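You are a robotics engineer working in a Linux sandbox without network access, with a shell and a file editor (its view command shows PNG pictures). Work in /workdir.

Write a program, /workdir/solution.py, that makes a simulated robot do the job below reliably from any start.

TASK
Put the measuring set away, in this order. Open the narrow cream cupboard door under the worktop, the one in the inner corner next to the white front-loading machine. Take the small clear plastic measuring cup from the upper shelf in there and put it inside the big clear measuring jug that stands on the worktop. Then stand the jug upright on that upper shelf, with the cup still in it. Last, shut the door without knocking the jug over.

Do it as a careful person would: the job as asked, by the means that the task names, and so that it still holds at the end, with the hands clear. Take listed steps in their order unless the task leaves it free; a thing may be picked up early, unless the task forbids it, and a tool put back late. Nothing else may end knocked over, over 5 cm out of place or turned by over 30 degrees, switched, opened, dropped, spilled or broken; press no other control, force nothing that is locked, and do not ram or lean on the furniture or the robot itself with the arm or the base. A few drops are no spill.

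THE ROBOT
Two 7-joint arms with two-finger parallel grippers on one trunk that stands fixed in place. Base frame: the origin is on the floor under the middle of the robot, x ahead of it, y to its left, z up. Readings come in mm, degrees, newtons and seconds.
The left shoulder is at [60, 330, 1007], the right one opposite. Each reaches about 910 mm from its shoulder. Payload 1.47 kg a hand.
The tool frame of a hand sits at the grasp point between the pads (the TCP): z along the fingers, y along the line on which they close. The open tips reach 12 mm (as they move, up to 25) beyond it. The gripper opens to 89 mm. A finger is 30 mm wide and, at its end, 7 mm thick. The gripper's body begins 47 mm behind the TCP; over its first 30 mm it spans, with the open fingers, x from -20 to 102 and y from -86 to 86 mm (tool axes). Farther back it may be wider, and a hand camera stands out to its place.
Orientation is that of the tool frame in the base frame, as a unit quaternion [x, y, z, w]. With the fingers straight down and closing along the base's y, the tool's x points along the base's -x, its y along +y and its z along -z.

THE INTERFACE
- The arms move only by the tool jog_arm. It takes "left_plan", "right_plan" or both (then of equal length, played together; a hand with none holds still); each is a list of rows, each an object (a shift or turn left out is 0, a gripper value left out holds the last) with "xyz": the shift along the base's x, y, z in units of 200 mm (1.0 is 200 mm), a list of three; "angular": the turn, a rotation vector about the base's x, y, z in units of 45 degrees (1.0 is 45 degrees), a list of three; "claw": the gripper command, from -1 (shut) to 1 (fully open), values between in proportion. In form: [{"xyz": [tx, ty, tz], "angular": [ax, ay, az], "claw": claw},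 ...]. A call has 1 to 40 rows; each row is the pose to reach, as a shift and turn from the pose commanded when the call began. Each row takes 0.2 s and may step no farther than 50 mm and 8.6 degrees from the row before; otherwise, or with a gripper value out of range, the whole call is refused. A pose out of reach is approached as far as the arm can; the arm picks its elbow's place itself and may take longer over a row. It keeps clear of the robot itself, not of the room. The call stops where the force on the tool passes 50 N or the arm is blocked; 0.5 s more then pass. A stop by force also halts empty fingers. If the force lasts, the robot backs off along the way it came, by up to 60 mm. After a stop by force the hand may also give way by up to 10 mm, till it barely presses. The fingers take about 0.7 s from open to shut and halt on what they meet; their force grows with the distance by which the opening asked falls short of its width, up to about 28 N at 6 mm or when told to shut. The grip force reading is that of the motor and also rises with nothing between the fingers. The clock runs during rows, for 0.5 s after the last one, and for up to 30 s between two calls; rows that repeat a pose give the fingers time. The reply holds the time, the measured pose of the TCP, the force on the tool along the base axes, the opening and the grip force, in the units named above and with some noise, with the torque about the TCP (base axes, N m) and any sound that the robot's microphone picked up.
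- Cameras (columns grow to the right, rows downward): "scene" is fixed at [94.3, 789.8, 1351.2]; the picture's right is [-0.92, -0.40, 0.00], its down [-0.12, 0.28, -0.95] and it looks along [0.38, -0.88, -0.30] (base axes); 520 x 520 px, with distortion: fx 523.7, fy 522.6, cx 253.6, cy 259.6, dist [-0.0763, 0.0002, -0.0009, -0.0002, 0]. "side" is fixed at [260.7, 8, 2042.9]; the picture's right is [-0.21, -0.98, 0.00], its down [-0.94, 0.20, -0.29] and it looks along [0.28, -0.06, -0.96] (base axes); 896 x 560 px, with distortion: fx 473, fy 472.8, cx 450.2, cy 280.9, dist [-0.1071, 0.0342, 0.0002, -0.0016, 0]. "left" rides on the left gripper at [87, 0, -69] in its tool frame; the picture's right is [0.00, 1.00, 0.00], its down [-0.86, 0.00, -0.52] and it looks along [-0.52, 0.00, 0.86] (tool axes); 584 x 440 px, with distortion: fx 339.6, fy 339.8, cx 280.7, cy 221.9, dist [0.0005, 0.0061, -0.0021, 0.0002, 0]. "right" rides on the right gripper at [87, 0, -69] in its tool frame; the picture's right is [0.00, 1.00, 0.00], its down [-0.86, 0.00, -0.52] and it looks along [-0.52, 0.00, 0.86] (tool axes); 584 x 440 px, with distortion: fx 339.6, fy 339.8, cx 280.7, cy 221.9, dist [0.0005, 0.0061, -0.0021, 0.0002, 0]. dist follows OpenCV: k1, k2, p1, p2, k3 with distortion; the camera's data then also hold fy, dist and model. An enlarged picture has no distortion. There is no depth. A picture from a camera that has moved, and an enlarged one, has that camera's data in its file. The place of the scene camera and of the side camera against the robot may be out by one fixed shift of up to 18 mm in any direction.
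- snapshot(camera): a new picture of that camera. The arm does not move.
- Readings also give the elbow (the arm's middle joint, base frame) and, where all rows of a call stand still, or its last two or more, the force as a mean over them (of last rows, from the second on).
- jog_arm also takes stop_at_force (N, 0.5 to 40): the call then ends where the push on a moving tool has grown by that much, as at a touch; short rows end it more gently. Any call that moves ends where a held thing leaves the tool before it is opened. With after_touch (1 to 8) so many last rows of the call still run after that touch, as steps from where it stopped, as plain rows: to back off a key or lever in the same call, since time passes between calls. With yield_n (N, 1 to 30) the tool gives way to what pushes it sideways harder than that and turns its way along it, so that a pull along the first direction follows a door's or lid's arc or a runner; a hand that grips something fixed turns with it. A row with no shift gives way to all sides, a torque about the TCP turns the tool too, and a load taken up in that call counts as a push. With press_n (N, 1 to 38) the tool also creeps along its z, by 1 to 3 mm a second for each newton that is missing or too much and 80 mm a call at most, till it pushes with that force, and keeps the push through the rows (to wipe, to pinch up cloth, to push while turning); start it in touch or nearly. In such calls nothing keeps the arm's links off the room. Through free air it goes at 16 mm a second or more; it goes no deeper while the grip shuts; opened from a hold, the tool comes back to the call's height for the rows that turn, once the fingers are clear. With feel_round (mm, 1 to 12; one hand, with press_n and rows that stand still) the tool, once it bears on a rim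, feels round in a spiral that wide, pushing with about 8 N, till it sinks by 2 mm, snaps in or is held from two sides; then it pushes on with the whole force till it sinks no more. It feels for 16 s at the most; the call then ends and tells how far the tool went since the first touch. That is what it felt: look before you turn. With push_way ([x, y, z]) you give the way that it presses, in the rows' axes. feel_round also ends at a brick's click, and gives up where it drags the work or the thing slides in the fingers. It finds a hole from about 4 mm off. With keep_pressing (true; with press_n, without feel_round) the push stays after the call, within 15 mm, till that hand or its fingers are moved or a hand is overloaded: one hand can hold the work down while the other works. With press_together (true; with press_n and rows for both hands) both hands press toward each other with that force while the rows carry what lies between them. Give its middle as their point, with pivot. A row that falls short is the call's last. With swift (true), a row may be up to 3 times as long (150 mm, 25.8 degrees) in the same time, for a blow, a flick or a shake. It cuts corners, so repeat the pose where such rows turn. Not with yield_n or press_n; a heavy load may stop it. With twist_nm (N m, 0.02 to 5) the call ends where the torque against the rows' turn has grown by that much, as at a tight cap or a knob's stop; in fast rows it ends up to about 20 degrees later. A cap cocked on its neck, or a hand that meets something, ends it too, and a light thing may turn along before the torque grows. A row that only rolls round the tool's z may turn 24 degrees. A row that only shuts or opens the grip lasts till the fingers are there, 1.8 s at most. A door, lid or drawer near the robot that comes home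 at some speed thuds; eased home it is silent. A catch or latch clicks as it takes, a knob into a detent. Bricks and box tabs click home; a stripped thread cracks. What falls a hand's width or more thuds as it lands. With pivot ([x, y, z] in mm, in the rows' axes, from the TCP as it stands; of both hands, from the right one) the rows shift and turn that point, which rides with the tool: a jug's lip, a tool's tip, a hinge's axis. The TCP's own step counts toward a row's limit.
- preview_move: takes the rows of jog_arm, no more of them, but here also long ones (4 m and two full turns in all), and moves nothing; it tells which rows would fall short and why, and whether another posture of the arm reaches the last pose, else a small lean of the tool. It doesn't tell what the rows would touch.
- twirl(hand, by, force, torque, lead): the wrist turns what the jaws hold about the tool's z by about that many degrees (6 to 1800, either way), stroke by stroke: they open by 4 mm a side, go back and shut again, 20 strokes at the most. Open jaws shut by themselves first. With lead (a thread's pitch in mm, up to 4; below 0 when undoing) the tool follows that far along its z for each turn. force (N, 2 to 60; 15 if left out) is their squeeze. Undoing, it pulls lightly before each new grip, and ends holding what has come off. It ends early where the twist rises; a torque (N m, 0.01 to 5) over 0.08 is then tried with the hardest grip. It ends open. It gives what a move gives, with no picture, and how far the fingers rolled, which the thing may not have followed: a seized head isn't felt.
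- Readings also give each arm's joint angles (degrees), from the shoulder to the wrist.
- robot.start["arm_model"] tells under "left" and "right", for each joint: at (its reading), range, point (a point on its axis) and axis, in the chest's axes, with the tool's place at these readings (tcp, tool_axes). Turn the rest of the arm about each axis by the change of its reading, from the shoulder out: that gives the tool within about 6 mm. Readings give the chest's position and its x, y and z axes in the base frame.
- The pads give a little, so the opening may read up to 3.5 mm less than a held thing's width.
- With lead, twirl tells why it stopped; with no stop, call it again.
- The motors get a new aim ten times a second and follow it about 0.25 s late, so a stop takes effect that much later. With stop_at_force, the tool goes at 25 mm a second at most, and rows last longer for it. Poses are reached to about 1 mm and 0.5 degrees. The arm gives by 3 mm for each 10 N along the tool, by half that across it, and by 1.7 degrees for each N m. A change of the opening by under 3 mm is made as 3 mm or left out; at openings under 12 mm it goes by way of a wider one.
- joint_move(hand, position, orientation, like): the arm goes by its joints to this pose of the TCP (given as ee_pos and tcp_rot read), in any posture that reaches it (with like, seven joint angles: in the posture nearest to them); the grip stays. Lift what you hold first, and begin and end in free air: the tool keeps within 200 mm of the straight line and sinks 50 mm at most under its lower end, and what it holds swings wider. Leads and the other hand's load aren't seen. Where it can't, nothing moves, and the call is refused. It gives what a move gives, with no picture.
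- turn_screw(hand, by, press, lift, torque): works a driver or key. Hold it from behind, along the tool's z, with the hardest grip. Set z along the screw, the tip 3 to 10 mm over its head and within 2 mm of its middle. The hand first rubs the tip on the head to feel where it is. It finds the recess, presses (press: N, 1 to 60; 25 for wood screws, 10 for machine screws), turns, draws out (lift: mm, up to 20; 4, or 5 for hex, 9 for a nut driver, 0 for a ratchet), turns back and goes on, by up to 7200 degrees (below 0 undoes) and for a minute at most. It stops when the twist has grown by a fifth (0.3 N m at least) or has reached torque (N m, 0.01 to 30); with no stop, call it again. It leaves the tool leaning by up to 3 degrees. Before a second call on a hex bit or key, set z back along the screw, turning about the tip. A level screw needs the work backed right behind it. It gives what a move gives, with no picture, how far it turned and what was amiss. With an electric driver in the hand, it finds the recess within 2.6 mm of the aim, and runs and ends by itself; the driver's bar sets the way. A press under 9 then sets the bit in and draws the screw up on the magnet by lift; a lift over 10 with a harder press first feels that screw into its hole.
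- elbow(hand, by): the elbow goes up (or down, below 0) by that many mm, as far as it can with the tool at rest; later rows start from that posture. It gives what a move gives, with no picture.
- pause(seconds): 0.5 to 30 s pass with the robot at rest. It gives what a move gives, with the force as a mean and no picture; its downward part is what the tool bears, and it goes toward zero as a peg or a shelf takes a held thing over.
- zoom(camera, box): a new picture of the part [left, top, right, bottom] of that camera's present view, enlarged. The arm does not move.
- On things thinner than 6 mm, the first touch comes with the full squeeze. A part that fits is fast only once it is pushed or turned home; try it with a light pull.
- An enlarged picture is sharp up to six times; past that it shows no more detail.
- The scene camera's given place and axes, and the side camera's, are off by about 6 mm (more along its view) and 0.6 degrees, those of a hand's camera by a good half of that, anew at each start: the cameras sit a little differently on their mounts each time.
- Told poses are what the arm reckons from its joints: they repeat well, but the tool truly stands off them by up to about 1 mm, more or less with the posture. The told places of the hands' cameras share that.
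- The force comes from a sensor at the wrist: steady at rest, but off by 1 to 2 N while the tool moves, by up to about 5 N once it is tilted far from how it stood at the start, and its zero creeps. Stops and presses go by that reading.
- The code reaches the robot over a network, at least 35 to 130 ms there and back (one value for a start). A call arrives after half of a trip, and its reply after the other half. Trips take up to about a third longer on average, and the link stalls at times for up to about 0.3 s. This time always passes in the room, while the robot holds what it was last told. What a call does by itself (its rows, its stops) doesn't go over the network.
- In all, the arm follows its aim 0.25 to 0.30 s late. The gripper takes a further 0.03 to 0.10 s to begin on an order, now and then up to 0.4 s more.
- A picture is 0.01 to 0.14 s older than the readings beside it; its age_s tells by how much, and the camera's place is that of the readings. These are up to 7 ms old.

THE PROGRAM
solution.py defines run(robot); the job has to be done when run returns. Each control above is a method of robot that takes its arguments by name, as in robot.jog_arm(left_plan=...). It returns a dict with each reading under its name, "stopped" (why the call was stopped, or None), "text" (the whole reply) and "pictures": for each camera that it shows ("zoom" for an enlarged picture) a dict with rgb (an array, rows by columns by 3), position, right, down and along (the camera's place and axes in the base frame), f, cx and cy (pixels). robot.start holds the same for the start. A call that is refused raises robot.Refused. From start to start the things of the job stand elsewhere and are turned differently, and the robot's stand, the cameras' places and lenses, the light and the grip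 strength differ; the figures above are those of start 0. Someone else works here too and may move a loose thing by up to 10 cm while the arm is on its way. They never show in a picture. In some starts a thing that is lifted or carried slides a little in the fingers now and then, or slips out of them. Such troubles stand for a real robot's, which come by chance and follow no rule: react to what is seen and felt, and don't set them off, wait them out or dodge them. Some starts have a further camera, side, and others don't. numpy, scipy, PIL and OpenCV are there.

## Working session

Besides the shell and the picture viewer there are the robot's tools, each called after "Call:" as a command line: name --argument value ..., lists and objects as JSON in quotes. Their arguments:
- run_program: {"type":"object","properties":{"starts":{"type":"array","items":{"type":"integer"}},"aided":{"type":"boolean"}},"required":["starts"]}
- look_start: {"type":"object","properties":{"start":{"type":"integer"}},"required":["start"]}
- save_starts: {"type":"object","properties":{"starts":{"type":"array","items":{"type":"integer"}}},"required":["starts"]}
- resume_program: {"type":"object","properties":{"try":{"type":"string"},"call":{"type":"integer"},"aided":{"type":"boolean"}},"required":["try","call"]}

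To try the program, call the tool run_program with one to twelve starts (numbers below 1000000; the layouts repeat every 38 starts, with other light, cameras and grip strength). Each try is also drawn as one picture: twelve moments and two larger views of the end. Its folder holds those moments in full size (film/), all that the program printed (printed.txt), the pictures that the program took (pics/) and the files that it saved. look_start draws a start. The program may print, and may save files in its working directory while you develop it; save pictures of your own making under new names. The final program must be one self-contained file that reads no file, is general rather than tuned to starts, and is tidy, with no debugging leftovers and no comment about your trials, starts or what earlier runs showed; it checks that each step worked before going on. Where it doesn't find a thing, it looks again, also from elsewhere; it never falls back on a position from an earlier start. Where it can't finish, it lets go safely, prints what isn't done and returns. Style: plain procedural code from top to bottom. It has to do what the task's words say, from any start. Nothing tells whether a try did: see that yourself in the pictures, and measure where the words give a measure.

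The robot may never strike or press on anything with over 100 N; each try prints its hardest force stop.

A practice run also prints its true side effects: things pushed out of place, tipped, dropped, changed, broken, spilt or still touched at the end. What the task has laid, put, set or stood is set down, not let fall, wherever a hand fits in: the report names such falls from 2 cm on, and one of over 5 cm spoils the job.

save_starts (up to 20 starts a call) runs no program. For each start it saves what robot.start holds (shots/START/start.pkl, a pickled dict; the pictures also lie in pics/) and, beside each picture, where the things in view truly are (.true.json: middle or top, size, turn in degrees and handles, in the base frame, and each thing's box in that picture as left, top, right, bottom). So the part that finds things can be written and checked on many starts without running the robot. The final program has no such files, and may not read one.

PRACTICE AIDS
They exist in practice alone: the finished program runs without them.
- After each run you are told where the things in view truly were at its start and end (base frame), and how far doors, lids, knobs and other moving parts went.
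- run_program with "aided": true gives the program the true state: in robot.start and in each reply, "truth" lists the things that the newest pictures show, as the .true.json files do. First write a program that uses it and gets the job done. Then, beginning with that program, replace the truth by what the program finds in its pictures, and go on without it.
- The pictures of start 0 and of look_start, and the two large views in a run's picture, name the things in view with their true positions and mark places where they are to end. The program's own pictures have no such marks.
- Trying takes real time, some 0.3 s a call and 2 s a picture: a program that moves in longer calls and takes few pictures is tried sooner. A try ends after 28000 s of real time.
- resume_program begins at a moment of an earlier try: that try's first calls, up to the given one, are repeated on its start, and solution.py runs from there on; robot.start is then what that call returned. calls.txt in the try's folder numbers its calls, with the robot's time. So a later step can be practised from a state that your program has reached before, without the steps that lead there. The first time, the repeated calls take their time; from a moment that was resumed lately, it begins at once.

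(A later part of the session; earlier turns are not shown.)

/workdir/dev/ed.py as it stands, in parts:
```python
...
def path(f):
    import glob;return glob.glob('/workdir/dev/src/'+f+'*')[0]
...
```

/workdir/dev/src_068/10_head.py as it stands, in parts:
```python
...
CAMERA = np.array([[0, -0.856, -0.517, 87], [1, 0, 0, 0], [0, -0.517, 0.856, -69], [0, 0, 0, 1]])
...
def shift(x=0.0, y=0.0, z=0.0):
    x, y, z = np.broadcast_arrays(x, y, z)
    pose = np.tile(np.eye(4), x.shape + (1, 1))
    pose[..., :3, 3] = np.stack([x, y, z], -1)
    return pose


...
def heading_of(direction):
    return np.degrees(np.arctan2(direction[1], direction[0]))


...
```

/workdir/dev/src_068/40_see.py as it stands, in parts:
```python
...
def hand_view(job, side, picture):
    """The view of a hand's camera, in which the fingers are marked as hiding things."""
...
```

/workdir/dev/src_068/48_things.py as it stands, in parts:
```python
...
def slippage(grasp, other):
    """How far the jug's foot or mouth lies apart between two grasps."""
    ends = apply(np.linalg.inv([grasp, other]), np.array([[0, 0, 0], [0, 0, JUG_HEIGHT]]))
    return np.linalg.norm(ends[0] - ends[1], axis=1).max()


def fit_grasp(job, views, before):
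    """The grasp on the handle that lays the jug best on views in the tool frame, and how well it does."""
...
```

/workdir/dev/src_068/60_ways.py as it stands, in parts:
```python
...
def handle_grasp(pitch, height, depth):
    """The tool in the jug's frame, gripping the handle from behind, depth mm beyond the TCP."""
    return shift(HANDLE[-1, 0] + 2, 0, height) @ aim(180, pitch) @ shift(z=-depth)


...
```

View /workdir/dev/m1.png

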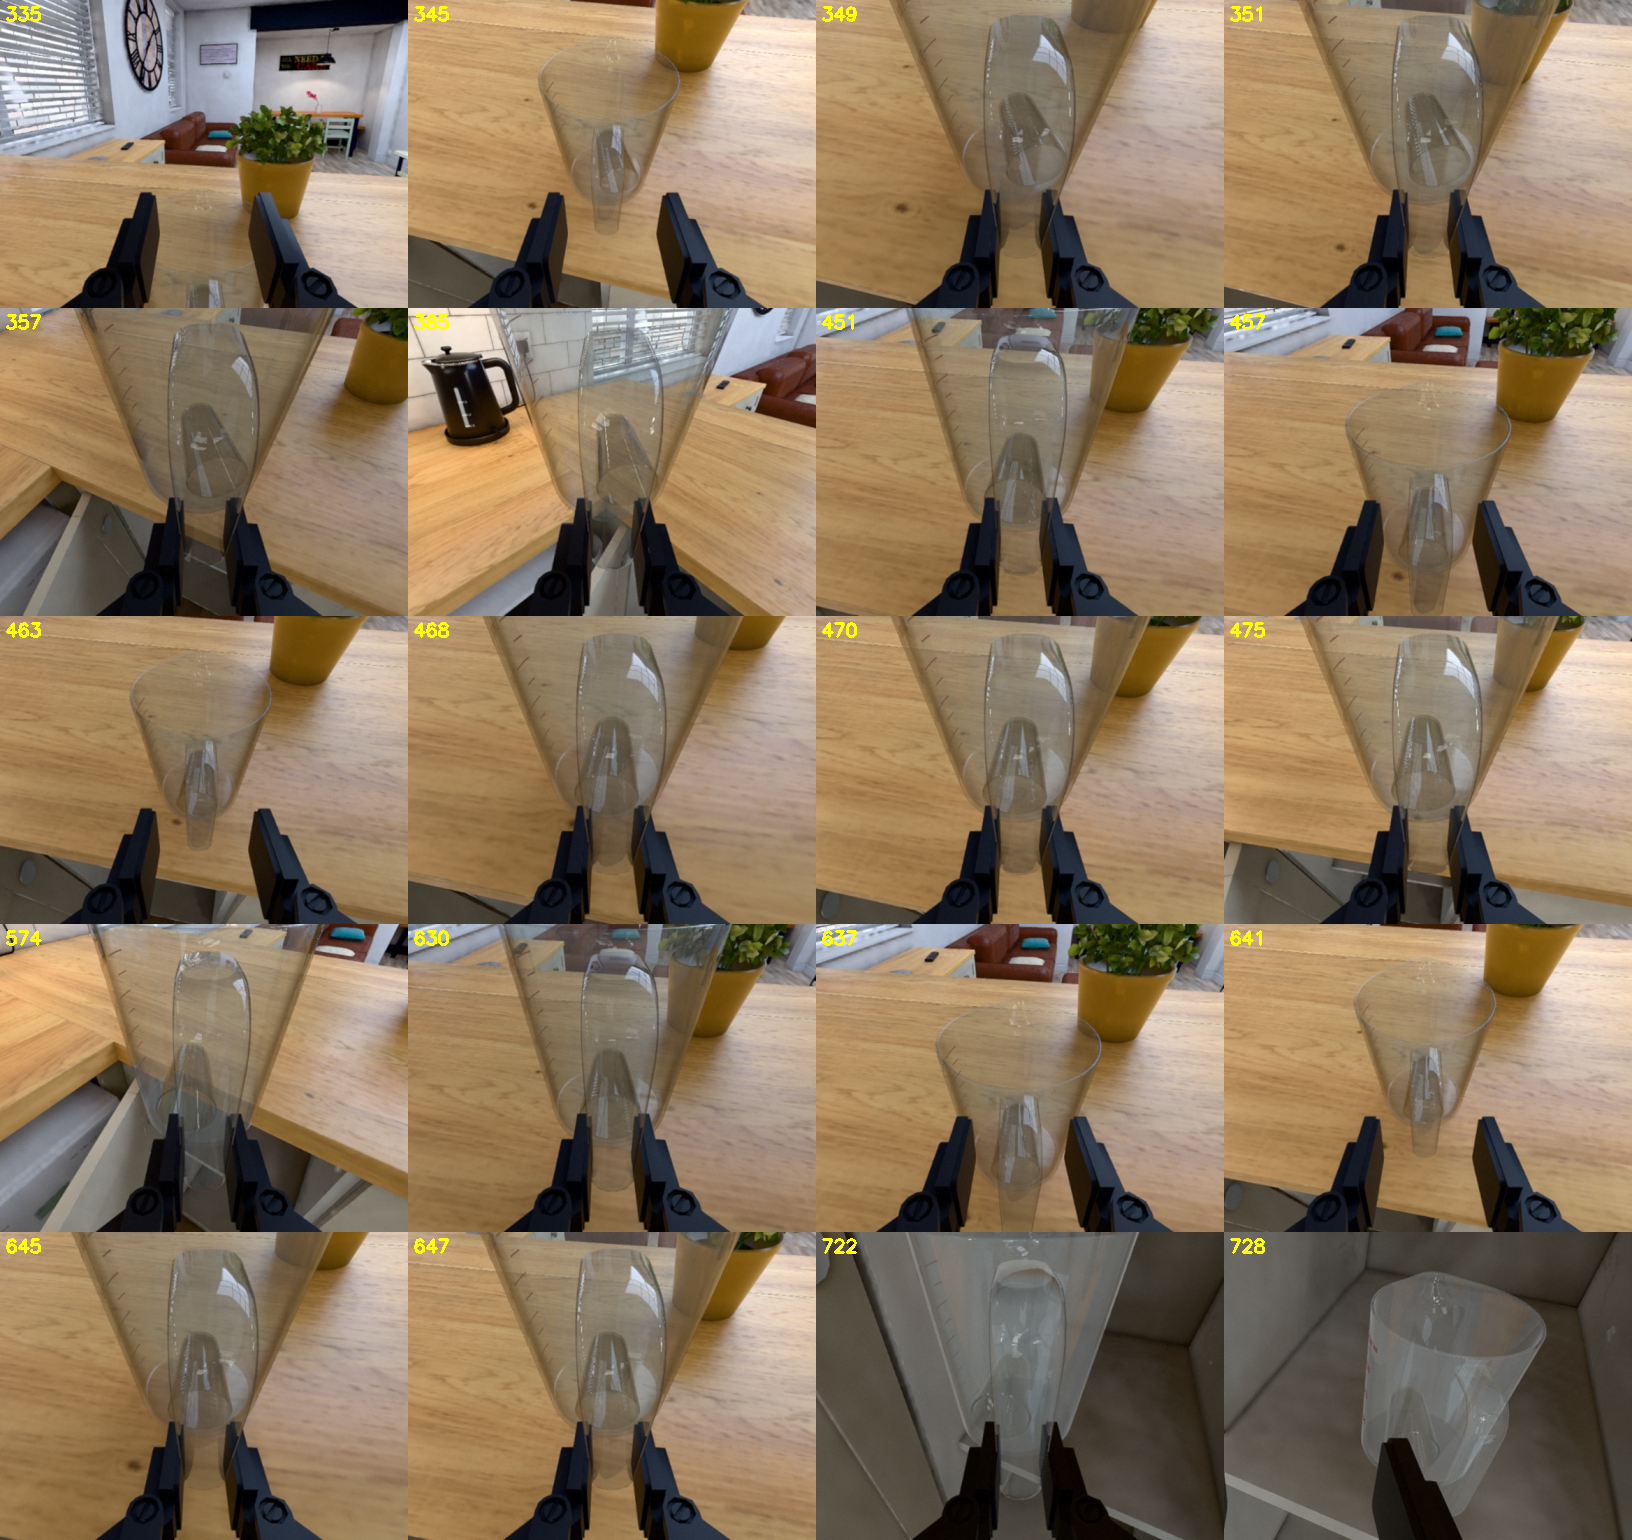

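```bash
cd /workdir/dev; cat ../runs/068_start229/pics/351_right.json; echo; cat > t52.py <<'E'
import os;os.environ['OMP_NUM_THREADS']='1'
import sys,json,glob,cv2,numpy as np,main as M
from scipy.spatial.transform import Rotation
from multiprocessing import Pool
np.set_printoptions(precision=1,suppress=True,linewidth=200)
run=sys.argv[1]
def load(n):
    f=f'/workdir/runs/{run}/pics/{n:03d}_right'
    p=json.load(open(f+'.json'));p['rgb']=cv2.imread(f+'.png')[...,::-1].copy()
    cam=np.eye(4);cam[:3,:3]=Rotation.from_matrix(np.transpose([p[k] for k in('right','down','along')])).as_matrix();cam[:3,3]=p['position']
    C=M.CAMERA.copy();C[:3,:3]=Rotation.from_matrix(C[:3,:3]).as_matrix()
    tool=cam@np.linalg.inv(C)
    job={'base':np.eye(4),'cameras':{'right':C},'random':np.random.default_rng(n),'reading':{'right_ee_pos':tool[:3,3],'right_tcp_rot':Rotation.from_matrix(tool[:3,:3]).as_quat(),'right_finger_gap':20}}
    v=M.hand_view(job,'right',p);return job,{**v,'pose':np.linalg.inv(tool)@v['pose']},tool
def one(n):
    job,v,tool=load(n);g,q=M.fit_grasp(job,[v],M.handle_grasp(20,58,10))
    J=tool@np.linalg.inv(g)
    return n,g,q,tool,np.degrees(np.arccos(J[2,2]))
if __name__=='__main__':
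    a,b=map(int,sys.argv[2:4])
    ns=[n for n in sorted(int(os.path.basename(f)[:3]) for f in glob.glob(f'/workdir/runs/{run}/pics/*_right.png')) if a<=n<=b]
    last=None
    for n,g,q,tool,tilt in Pool(os.cpu_count()).imap(one,ns):
        print(n,'pads',(g@M.shift(z=10))[:3,3],'pitch %.0f q %.2f'%(M.heading_of(-g[[0,2],2]),q),'step %.0f'%(M.slippage(g,last) if last is not None else 0),'tool',tool[:3,3],'jug tilt %.0f'%tilt,flush=True);last=g
E
nproc; timeout 500 python t52.py 068_start229 349 451
```

```text
{"position": [440.9, -293.9, 1194.0], "right": [-0.5554, -0.8317, -0.0002], "down": [-0.6455, 0.4311, -0.6305], "along": [0.5244, -0.35, -0.7762], "f": 339.6, "cx": 280.7, "cy": 221.9, "fy": 339.8, "dist": [0.0005, 0.0061, -0.0021, 0.0002, 0], "model": "radial", "age_s": 0.119}
2
349 pads [100.4   0.   61.8] pitch 16 q 0.55 step 0 tool [ 470.3 -313.8  998.3] jug tilt 5
351 pads [93.  -1.9 54.6] pitch 17 q 0.61 step 14 tool [ 470.4 -313.6 1088.8] jug tilt 3
353 pads [93.  -2.1 59.1] pitch 19 q 0.50 step 4 tool [ 416.3 -124.7 1189.9] jug tilt 11
357 pads [92.9 -1.2 57.3] pitch 16 q 0.54 step 6 tool [ 448.2 -175.  1123.6] jug tilt 4
359 pads [96.2 -2.3 53.5] pitch 19 q 0.63 step 11 tool [ 427.6  -93.  1173.6] jug tilt 2
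361 pads [91.8 -1.9 56. ] pitch 19 q 0.57 step 6 tool [ 427.3  -92.9 1173.5] jug tilt 4
363 pads [95.5 -0.6 48.8] pitch 19 q 0.58 step 8 tool [ 428.2  -93.4 1175.2] jug tilt 4
366 pads [91.2 -1.4 54.3] pitch 16 q 0.60 step 12 tool [ 440.1 -139.6 1143.1] jug tilt 4
368 pads [101.3  -0.8  60.6] pitch 12 q 0.50 step 22 tool [ 417.3  -77.5 1116.6] jug tilt 10
370 pads [92.4 -1.8 49.2] pitch 13 q 0.52 step 18 tool [ 415.7  -17.8 1111.5] jug tilt 7
372 pads [96.7 -1.5 47.1] pitch 15 q 0.49 step 9 tool [ 411.9   -7.  1065.8] jug tilt 6
374 pads [91.8 -1.3 54.4] pitch 16 q 0.49 step 9 tool [ 439.3  -73.5 1077.5] jug tilt 6
376 pads [92.5 -2.3 58.1] pitch 10 q 0.50 step 18 tool [423.1 -78.7 998.3] jug tilt 11
379 pads [92.  -2.2 58.7] pitch 11 q 0.51 step 2 tool [423.4 -79.1 998.6] jug tilt 10
381 pads [92.2 -2.3 58.7] pitch 11 q 0.50 step 0 tool [423.1 -78.6 998.6] jug tilt 8
385 pads [95.  -0.3 63.3] pitch 26 q 0.45 step 29 tool [ 426.6  -25.6 1181.1] jug tilt 23
387 pads [94.1 -2.1 63.4] pitch 21 q 0.47 step 11 tool [ 412.1    0.5 1145.1] jug tilt 18
389 pads [97.4 -2.1 63.7] pitch 19 q 0.49 step 7 tool [ 437.4   20.9 1149.2] jug tilt 14
391 pads [98.6 -2.3 65.6] pitch 19 q 0.46 step 3 tool [ 436.5   21.9 1148.8] jug tilt 15
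393 pads [96.4 -2.2 70. ] pitch 25 q 0.45 step 12 tool [ 437.2   20.5 1148.7] jug tilt 21
396 pads [97.  -2.1 59.7] pitch 22 q 0.55 step 8 tool [ 442.3    5.8 1139.1] jug tilt 9
399 pads [98.9 -2.  64.6] pitch 23 q 0.48 step 5 tool [ 426.3  -25.9 1180.9] jug tilt 20
401 pads [97.7 -1.4 62.8] pitch 21 q 0.48 step 4 tool [ 411.4    1.5 1146.7] jug tilt 18
403 pads [98.2 -2.2 64.1] pitch 20 q 0.47 step 5 tool [ 436.8   21.2 1148.5] jug tilt 14
405 pads [97.7 -2.4 62.1] pitch 23 q 0.48 step 9 tool [ 403.8   39.3 1209.6] jug tilt 22
407 pads [99.1 -1.8 58.5] pitch 9 q 0.48 step 28 tool [ 417.   -78.7 1116.5] jug tilt 12
409 pads [98.5 -1.7 47.3] pitch 13 q 0.54 step 20 tool [ 417.   -78.6 1116.8] jug tilt 7
411 pads [98.9 -0.1 58.5] pitch 12 q 0.47 step 14 tool [ 417.1  -77.7 1115.6] jug tilt 8
414 pads [92.4 -1.3 61.7] pitch 23 q 0.44 step 27 tool [ 426.5  -25.9 1180.3] jug tilt 19
416 pads [96.4 -2.  64.4] pitch 19 q 0.42 step 12 tool [ 426.7  -26.8 1180.1] jug tilt 17
418 pads [95.5 -1.7 64.1] pitch 19 q 0.45 step 2 tool [ 426.7  -25.2 1180.9] jug tilt 17
422 pads [97.2 -1.9 62.6] pitch 21 q 0.51 step 7 tool [ 411.6    0.8 1147.5] jug tilt 18
424 pads [98.2  0.  65.4] pitch 14 q 0.45 step 20 tool [ 437.1   20.6 1147.9] jug tilt 8
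426 pads [98.6 -1.7 67.9] pitch 17 q 0.44 step 6 tool [ 436.8   21.3 1147.5] jug tilt 12
428 pads [94.5 -0.2 64.3] pitch 19 q 0.45 step 11 tool [ 437.    20.8 1148. ] jug tilt 15
431 pads [93.  -2.3 61.2] pitch 11 q 0.48 step 14 tool [ 428.   -93.2 1172.9] jug tilt 7
433 pads [92.2 -2.2 59.2] pitch 11 q 0.53 step 2 tool [ 428.   -92.9 1172.6] jug tilt 6
435 pads [93.3 -2.5 62.2] pitch 12 q 0.48 step 3 tool [ 427.1  -93.2 1173.9] jug tilt 4
437 pads [92.7 -2.4 60.5] pitch 12 q 0.49 step 2 tool [ 427.7  -92.4 1172.9] jug tilt 6
439 pads [101.8  -2.2  57.7] pitch 9 q 0.52 step 13 tool [ 430.2 -290.7 1089.5] jug tilt 11
443 pads [106.1  -1.4  92.6] pitch 9 q 0.34 step 36 tool [ 378.4 -189.7 1218.4] jug tilt 19
445 pads [96.6 -2.4 68. ] pitch 9 q 0.31 step 26 tool [ 378.8 -189.9 1218.3] jug tilt 19
447 pads [108.   -2.5 102.7] pitch 13 q 0.29 step 32 tool [ 378.3 -189.9 1218.4] jug tilt 25
451 pads [94.1 -1.7 57. ] pitch 7 q 0.54 step 41 tool [ 503.6 -257.9 1071.8] jug tilt 6
```

```bash
cd /workdir; grep -l "Not done" runs/0[4-9]*/printed.txt | while read f; do d=$(dirname $f); echo "$(basename $d) [$(wc -l < $d/solution.py) lines] $(grep 'Not done' $f | head -1)"; done; echo; grep -l ">> lose_hold" runs/*/printed.txt | xargs -n1 dirname | xargs -n1 basename | tr '\n' ' '; echo; cat dev/src/20_plan.py
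```

```text
041_start64 [3 lines] Not done: put the cup into the jug; stand the jug on the shelf; shut the door
042_start128 [1754 lines] Not done: put the cup into the jug; stand the jug on the shelf; shut the door
042_start131 [1754 lines] Not done: put the cup into the jug; stand the jug on the shelf; shut the door
042_start133 [1754 lines] Not done: put the cup into the jug; stand the jug on the shelf; shut the door
043_start133 [3 lines] Not done: put the cup into the jug; stand the jug on the shelf; shut the door
046_start161 [1771 lines] Not done: put the cup into the jug; stand the jug on the shelf; shut the door
047_start171 [1771 lines] Not done: put the cup into the jug; stand the jug on the shelf; shut the door
054_start171 [10 lines] Not done: put the cup into the jug; stand the jug on the shelf; shut the door
059_start197 [1776 lines] Not done: put the cup into the jug; stand the jug on the shelf; shut the door
060_start0 [24 lines] Not done: open the door; put the cup into the jug; stand the jug on the shelf; shut the door
060_start7 [24 lines] Not done: open the door; put the cup into the jug; stand the jug on the shelf; shut the door
062_start199 [1777 lines] Not done: put the cup into the jug; stand the jug on the shelf; shut the door
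063_start219 [1777 lines] Not done: shut the door
068_start223 [1777 lines] Not done: stand the jug on the shelf; shut the door

029_start78 030_start40 030_start69 041_start64 043_start133 054_start146 054_start171 
# ---------------------------------------------------------------- clearance

def tip_reach(gap):
    """How far the finger tips stand beyond the TCP at this opening."""
    return 25 - 13 * (gap / WIDE_OPEN) ** 2


def finger_balls(gap):
    tip = tip_reach(gap)
    return [(x, sign * (gap / 2 + out), tip - back, radius) for sign in (1, -1) for x, out, back, radius in
            ((8, 3, 7, 7), (-8, 3, 7, 7), (0, 3, 28, 14), (0, 12, 55, 15), (0, 28, 80, 15))]


def body_balls(arm, joints, riding):
    """Centres (3, postures, balls) and radii of the arm's balls and of those that ride with the tool."""
    turns, points = link_frames(arm, joints)
    parts = [(turns[i] @ (arm["balls"][ARM_BALLS[:, 0] == i] - arm["points"][i]).T + points[i][:, None])
             for i in range(6)]
    parts.append(turns[6] @ (apply(arm["tool"], riding[:, :3]) - arm["points"][6]).T + points[6][:, None])
    centres = np.hstack(parts).reshape(len(joints), 3, -1).transpose(1, 0, 2)
    radii = np.concatenate([ARM_BALLS[:, 4], riding[:, 3]])
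    return np.ascontiguousarray(centres, np.float32), radii.astype(np.float32)


def box_distance(centres, boxes):
    nearest = np.float32(1e4)
    for low, high in boxes:
        x, y, z = (np.abs(c - (a + b) / 2) - (b - a) / 2 for c, a, b in zip(centres, low, high))
        outside = np.sqrt(np.maximum(x, 0) ** 2 + np.maximum(y, 0) ** 2 + np.maximum(z, 0) ** 2)
        nearest = np.minimum(nearest, outside + np.minimum(np.maximum(np.maximum(x, y), z), 0))
    return nearest


def thing_distance(centres, name, pose):
    nearest = np.float32(1e4)
    for along, radius, height in POSTS[name]:
        x, y, z = apply(pose, np.array([[along, 0, height / 2]]))[0].tolist()
        out = np.sqrt((centres[0] - x) ** 2 + (centres[1] - y) ** 2) - radius
        over = np.abs(centres[2] - z) - height / 2
        outside = np.sqrt(np.maximum(out, 0) ** 2 + np.maximum(over, 0) ** 2)
        nearest = np.minimum(nearest, outside + np.minimum(np.maximum(out, over), 0))
    return nearest


def ball_distance(a, a_radii, b, b_radii):
    squares = (a * a).sum(0)[:, :, None] + (b * b).sum(0)[:, None] - 2 * a.transpose(1, 2, 0) @ b.transpose(1, 0, 2)
    return ((np.sqrt(np.maximum(squares, 0)) - b_radii).min(2) - a_radii).min(1)


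def margins(job, side, postures, eases, gap, load=None, door=None, busy=()):
    """How much room each posture (ways, steps) has: to the room, the robot, its limits and singularities.

    The hand's way is known better than the arm's, so its distances count more. The hand may touch the
    things that it is busy with; the door only with its fingers.
    """
    arm, other = job["arms"][side], SIDES[side == "left"]
    joints = postures.reshape(-1, 7)
    riding = np.array(HAND + finger_balls(gap))
    hand, fingers, held = len(ARM_BALLS), len(ARM_BALLS) + len(HAND), len(ARM_BALLS) + len(riding)
    centres, radii = body_balls(arm, joints, riding if load is None else np.vstack([riding, load]))

    angle = np.radians(np.broadcast_to(job["door"] if door is None else door, postures.shape[:2]))
    sine, cosine = (f(angle).reshape(-1, 1).astype(np.float32) for f in (np.sin, np.cos))
    x, y, z = centres
    room = box_distance((cosine * x - sine * y, sine * x + cosine * y, z), DOOR)
    if "door" in busy:
        room[:, fingers:held] = 1e4
    room = np.minimum(room, box_distance(centres, FURNITURE + job["unseen"]))
    for name, pose in job["things"].items():
        count = hand if name in busy else len(radii)
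        room[:, :count] = np.minimum(room[:, :count], thing_distance(centres[:, :, :count], name, pose))
    room -= radii
    if busy:
        room[:, hand:] *= 2
        room[:, fingers:held] *= 2

    link = np.concatenate([ARM_BALLS[:, 0], np.full(len(radii) - hand, 6)])
    frame = job["room"].astype(np.float32)
    in_base = np.tensordot(frame[:3, :3], centres[:, :, link > 0], 1) + frame[:3, 3, None, None]
    resting = body_balls(job["arms"][other], joints_of(job, other)[None], np.array(HAND + finger_balls(WIDE_OPEN)))
    outer, inner, middle, some = link >= 5, link <= 1, (link == 2) | (link == 3), np.flatnonzero(link > 1)[::2]
    least = np.min([
        room[:, link > 0].min(1),
        (box_distance(in_base, TRUNK) - radii[link > 0]).min(1) - 10,
        ball_distance(centres[:, :, some], radii[some], resting[0][:, :, ::2], resting[1][::2]) - 45,
        ball_distance(centres[:, :, outer], radii[outer], centres[:, :, inner], radii[inner]) - 10,
        ball_distance(centres[:, :, hand:], radii[hand:], centres[:, :, middle], radii[middle]) - 5,
        3 * (np.minimum(joints - arm["range"][0], arm["range"][1] - joints).min(1) - 4),
        400 * (eases.ravel() - 0.08)], 0)
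    return least.reshape(postures.shape[:2])


# ---------------------------------------------------------------- planning

def spread(dice, *ranges):
    """Columns of dice (numbers from 0 to 1), each spread over its range (low, high)."""
    return [low + (high - low) * dice[:, i:i + 1] for i, (low, high) in enumerate(ranges)]


def make_task(ways, gap, key=0, liking=0.0, load=None, door=None, busy=(), slack=0.0):
    """Alternative ways (choices, steps, 4, 4) of doing one thing.

    Key is the step that is hardest to reach; slack is by how much a step may fall short of the usual margins.
    """
    return {"ways": ways, "gap": gap, "key": key, "liking": np.ravel(liking) + np.zeros(len(ways)),
            "load": load, "door": door, "busy": busy, "slack": slack}


def task_margins(job, side, task, ways, joints):
    """The least margin along each way when it is begun in the given posture."""
    postures, eases = follow(job["arms"][side], joints, ways)
    room = margins(job, side, postures, eases, task["gap"], task["load"], task["door"], task["busy"]) + task["slack"]
    return np.minimum(room.min(1), margins(job, side, postures[:, :1], eases[:, :1], task["gap"], task["load"])[:, 0])


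def try_dice(job, side, task, seeds):
    """Search a posture for each way of the task; the ways that got one, the postures and their margins."""
    arm, key = job["arms"][side], task["key"]
    joints, error = solve(arm, seeds, task["ways"][:, key])
    kept = np.argsort(error)[:max(100, np.sum(error < 3e-3))]
    ease = least_motion(forward(arm, joints[kept])[1], np.zeros(6))[1] - error[kept]
    door = None if task["door"] is None else task["door"][key]
    at_key = margins(job, side, joints[kept, None], ease, task["gap"], task["load"], door, task["busy"])[:, 0]
    roomy = np.argsort(-np.minimum(at_key, AMPLE), kind="stable")[:200]
    kept = kept[roomy]
    begins = follow(arm, joints[kept], task["ways"][kept, key::-1])[0][:, -1]
    room = np.maximum(task_margins(job, side, task, task["ways"][kept], begins), np.minimum(at_key[roomy], AMPLE) - 60)
    return kept, joints[kept], begins, room


def best_of_each_kind(postures, merit, count):
    """The best postures, shared out among the ways in which the wrist can be bent and wound."""
    order = np.argsort(-merit)
    kinds = (postures[order, 4:] > 0) @ [1, 2, 4]
    ranks = (kinds[:, None] == np.arange(8)).cumsum(0)[np.arange(len(order)), kinds]
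    return order[np.argsort(ranks * 150 / count - merit[order])[:count]]


def options(job, side, maker, *details):
    """Breed ways in which this arm can do a task, each with a posture to begin in; None if there are none."""
    random = job["random"]
    dice, seeds = random.random((2000, DICE)), random.uniform(*job["arms"][side]["range"], (2000, 7))
    stock = job["stock"].get((side, maker), np.zeros((0, DICE + 7)))[-300:]
    dice[:len(stock)], seeds[:len(stock)] = stock[:, :DICE], stock[:, DICE:]
    pool, bests = [], [-1e3] * 3
    for generation in range(40):
        task = maker(job, dice, *details)
        kept, joints, begins, room = try_dice(job, side, task, seeds)
        pool.append((dice[kept], joints, begins, room, task["ways"][kept], task["liking"][kept]))
        dice, joints, begins, room, ways, liking = (np.concatenate(part) for part in zip(*pool))
        merit = 2 * np.minimum(room, AMPLE) + (liking - liking.max()) * (room.max() > 2 * LEAST)
        parents = best_of_each_kind(joints, merit + random.gumbel(0, 3, len(room)), 30)
        job["stock"][side, maker] = np.vstack([stock, np.hstack([dice, joints])[parents]])
        bests.append(room.max())
        plenty = generation > 1 and np.sum(room > AMPLE) > 120 or generation > 10 and bests[-1] > 2 * LEAST
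        if plenty or bests[-1] + 5 * (bests[-1] - bests[-4]) < generation - 45:
            break
        parents, strays = np.resize(parents, 200), random.random((2, 200, 1)) ** 1.5
        dice = 1 - np.abs(1 - np.abs(dice[parents] + random.normal(size=(200, DICE)) * 0.15 * strays[0]))
        seeds = joints[parents] + random.normal(size=(200, 7)) * 20 * strays[1]
    good = room > LEAST
    if not good.any():
        return None
    return {**task, "ways": ways[good], "liking": liking[good], "begins": begins[good], "room": room[good]}


def merits_of(task):
    return 2 * np.minimum(task["room"], AMPLE) + task["liking"] if task else np.array([-1e3])


def tipped(poses, up, wanted):
    """The poses tipped so that their direction up (tool frame) points as wanted."""
    now = poses[..., :3, :3] @ up
    axis = np.cross(now, wanted)
    sine = np.linalg.norm(axis, axis=-1, keepdims=True) + 1e-9
    tips = Rotation.from_rotvec((axis / sine * np.arctan2(sine, (now * wanted).sum(-1, keepdims=True))).reshape(-1, 3))
    poses = poses.copy()
    poses[..., :3, :3] = tips.as_matrix().reshape(*poses.shape[:-2], 3, 3) @ poses[..., :3, :3]
    return poses


def free_margins(job, side, postures, eases):
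    """Margins of travel from the present posture, with what the hand holds, allowing for the gaps between steps."""
    room = margins(job, side, postures, eases, job["travel gap"], held_balls(job))
    strides = np.abs(np.diff(postures, axis=1, prepend=postures[:, :1])) @ STRIDES
    leaving = np.maximum(LEAST + 5 - room[:, :1], 0) * np.maximum(1 - strides.cumsum(1) / 150, 0)
    return room + leaving - np.maximum(strides - 25, 0) / 2, strides.sum(1)


def load_balls(name, grasp, lowest=-1e3):
    """The balls of a thing, from a lowest level up, in the tool frame; grasp is the tool in the thing's frame."""
    balls = np.array(LOADS[name], float)
    balls[:, 2] = np.maximum(balls[:, 2], balls[:, 3] + lowest)
    return np.hstack([apply(np.linalg.inv(grasp), balls[:, :3]), balls[:, 3:]])


def held_balls(job):
    return None if job["held"] is None else load_balls(*job["held"])


def upward(job):
    """The direction, in the tool frame, that has to stay about upright in travel; None if none has to."""
    return job["held"][1][2, :3] if job["held"] is not None and not job["turning over"] else None


def leg_poses(job, side, begins, ends):
    """Tool poses along straight lines from posture to posture; what the hand holds is not tipped on the way."""
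    part = np.linspace(0, 1, 16)[:, None]
    part = part - 0.08 * np.sin(2 * np.pi * part)
    lines = begins[:, None] + part * (ends - begins)[:, None]
    poses = forward(job["arms"][side], lines.reshape(-1, 7))[0].reshape(len(ends), -1, 4, 4)
    up = upward(job)
    if up is None:
        return poses
    return tipped(poses, up, ((1 - part) * (poses[:, :1, :3, :3] @ up) + part * (poses[:, -1:, :3, :3] @ up)))


def leg_costs(job, side, begins, ends):
    """Play through legs of a route, the tool's way first and then a swing of the elbow; tight ones cost more."""
    arm = job["arms"][side]
    moved = follow(arm, begins, leg_poses(job, side, begins, ends))
    postures, eases = (np.concatenate(part, 1) for part in zip(moved, swing(arm, moved[0][:, -1], ends)))
    room, length = free_margins(job, side, postures, eases)
    least = room.min(1) - np.maximum(np.abs(postures[:, -1] - ends) @ STRIDES - 15, 0)
    return np.where(least > LEAST, 150 + length + 5 * np.maximum(AMPLE + 5 - least, 0) ** 2, np.inf)


def stopovers(job, side, begins, ends):
    """Free postures scattered between the begins and the ends, some drawn to the space before the door."""
    arm, random, count = job["arms"][side], job["random"], len(begins)
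    seeds = begins + random.beta(0.7, 0.4, (count, 1)) * (ends - begins)
    seeds += random.normal(size=(count, 7)) * random.uniform(2, 25, (count, 1))
    poses = forward(arm, seeds)[0]
    porch = random.uniform([-330, -380, 700], [-120, -120, 1200], (count, 3))
    poses[:, :3, 3] += random.uniform(-0.3, 1.2, (count, 1)).clip(0, 1) * (porch - poses[:, :3, 3])
    if upward(job) is not None:
        poses = tipped(poses, upward(job), np.array([0, 0, 1.0]))
    joints, error = solve(arm, seeds, poses)
    room = margins(job, side, *follow(arm, joints, poses[:, None]), job["travel gap"], held_balls(job))[:, 0]
    return joints[(error < 3e-3) & (room > random.uniform(LEAST + 4, AMPLE + 10, count))][:60]


def trodden_postures(job, side):
    """The postures of earlier routes in which what the hand holds is about upright."""
    postures = np.array(job["trodden"][side])
    if upward(job) is None:
        return postures
    return postures[forward(job["arms"][side], postures)[0][:, 2, :3] @ upward(job) > 0.92]


def likely_goals(job, side, postures, loss):
    """A mixed choice of the postures that are near the present one and cost little in merit."""
    far = np.abs(postures - joints_of(job, side)) @ STRIDES + 1e4 * (np.abs(postures).max(1) > 176)
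    return best_of_each_kind(postures, job["random"].gumbel(0, 6, len(far)) - (loss + far / 2) / 25, 70)


def goal_postures(job, side, task):
    """Some of the task's ways, their postures (also mirrored at the shoulder), and what each costs in merit."""
    loss = 25 * (merits_of(task).max() - merits_of(task))
    twins = (task["begins"] * [1, -1, 1, 1, 1, 1, 1] + [0, 180, 0, 180, 180, 180, 180]) % 360 - 180
    twinned = likely_goals(job, side, twins, loss)
    room = task_margins(job, side, task, task["ways"][twinned], twins[twinned])
    twinned = twinned[room > np.clip(task["room"][twinned] - 5, LEAST, AMPLE - 5)]
    ways, postures = np.append(np.arange(len(loss)), twinned), np.vstack([task["begins"], twins[twinned]])
    picks = likely_goals(job, side, postures, loss[ways])
    return task["ways"][ways[picks]], postures[picks], loss[ways[picks]]


def next_legs(nodes, costs, spent, left, start):
    """Untried legs that may join the two nets, or add a posture to one; short ones first, least tried ends first."""
    apart = spatial.distance.cdist(nodes * SPACING, nodes * SPACING, "cityblock")
    reached, leads = np.isfinite(spent), np.isfinite(left)
    behind = np.where(reached, spent, (spent + apart).min(1))[:, None]
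    ahead = np.where(leads, left, (left + apart).min(1))
    hopeful = (costs == 0) & (apart > 0) & (behind + apart / 2 + ahead + 150 < left[start])
    hopeful[:start] = False
    delay = apart + 12 * (np.isinf(costs).sum(1)[:, None] + np.isinf(costs).sum(0))
    legs = [(start, 0)]
    for kind, haste in ((np.outer(reached, leads), 1), (np.outer(reached, ~reached), 0), (np.outer(~leads, leads), 0)):
        delays = np.where(hopeful & kind, delay + haste * np.isfinite(left[start]) * (behind + ahead) / 2, np.inf)
        pairs = {*enumerate(delays.argmin(1)), *zip(delays.argmin(0), range(len(nodes)))}
        legs += [pair for pair in sorted(pairs, key=lambda pair: delays[pair])[:90] if delays[pair] < np.inf]
    return np.transpose(legs)


def plan_route(job, side, task):
    """Grow nets of legs from here and from the task's beginnings until they meet; a way and the postures up to it."""
    ways, goals, loss = goal_postures(job, side, task)
    random, start = job["random"], len(goals)
    nodes = np.vstack([goals, joints_of(job, side), trodden_postures(job, side)])
    costs, patience = np.zeros((len(nodes), len(nodes))), 0
    ideal = (np.abs(goals - nodes[start]) @ STRIDES + loss).min()
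    for attempt in range(30):
        spent, before = csgraph.dijkstra(costs, indices=start, return_predecessors=True)
        left = (csgraph.dijkstra(costs.T, indices=np.arange(start)) + loss[:, None]).min(0)
        if left[start] < 1.2 * ideal + 450 + 40 * patience ** 2:
            break
        patience += np.isfinite(left[start])
        if attempt:
            ends = np.vstack([random.choice(part, 150) for part in (goals, nodes[np.isfinite(left)])])
            fresh = stopovers(job, side, random.choice(nodes[np.isfinite(spent)], len(ends)), random.permutation(ends))
            nodes, costs = np.vstack([nodes, fresh]), np.pad(costs, (0, len(fresh)))
            spent, left = (np.append(net, np.full(len(fresh), np.inf)) for net in (spent, left))
        a, b = next_legs(nodes, costs, spent, left, start)
        costs[a, b] = leg_costs(job, side, nodes[a], nodes[b])
    chain = [np.argmin(spent[:start] + loss)]
    while before[chain[0]] >= 0:
        chain.insert(0, before[chain[0]])
    if chain[0] != start:
        return None
    job["trodden"][side].extend(nodes[chain])
    return {"way": ways[chain[-1]], "postures": nodes[chain]}
```

```bash
cd /workdir; cmp solution.py runs/068_start233/solution.py && echo "same as the tested file"; diff <(cat solution.py) <(cat runs/068_start233/solution.py) | head; python -c "import ast;ast.parse(open('solution.py').read());print('parses')"; grep -nE "^(import|from) |print\(|open\(|pickle|truth|\.load\(|imread|imwrite" solution.py; grep -niE "start [0-9]|trial|earlier run|debug|TODO" solution.py; for s in $(seq 222 233); do echo "$s: $(cat runs/068_start$s/printed.txt)"; done
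```

```text
same as the tested file
parses
12:import cv2
13:import numpy as np
14:from scipy import spatial
15:from scipy.sparse import csgraph
16:from scipy.spatial.transform import Rotation
1755:        print("The robot refused a call:", refusal)
1777:        print("Not done:", "; ".join(words for _, words in steps))
222: 
223: Not done: stand the jug on the shelf; shut the door
224: 
225: 
226: 
227: 
228: 
229: 
230: 
231: 
232: 
233: 
```

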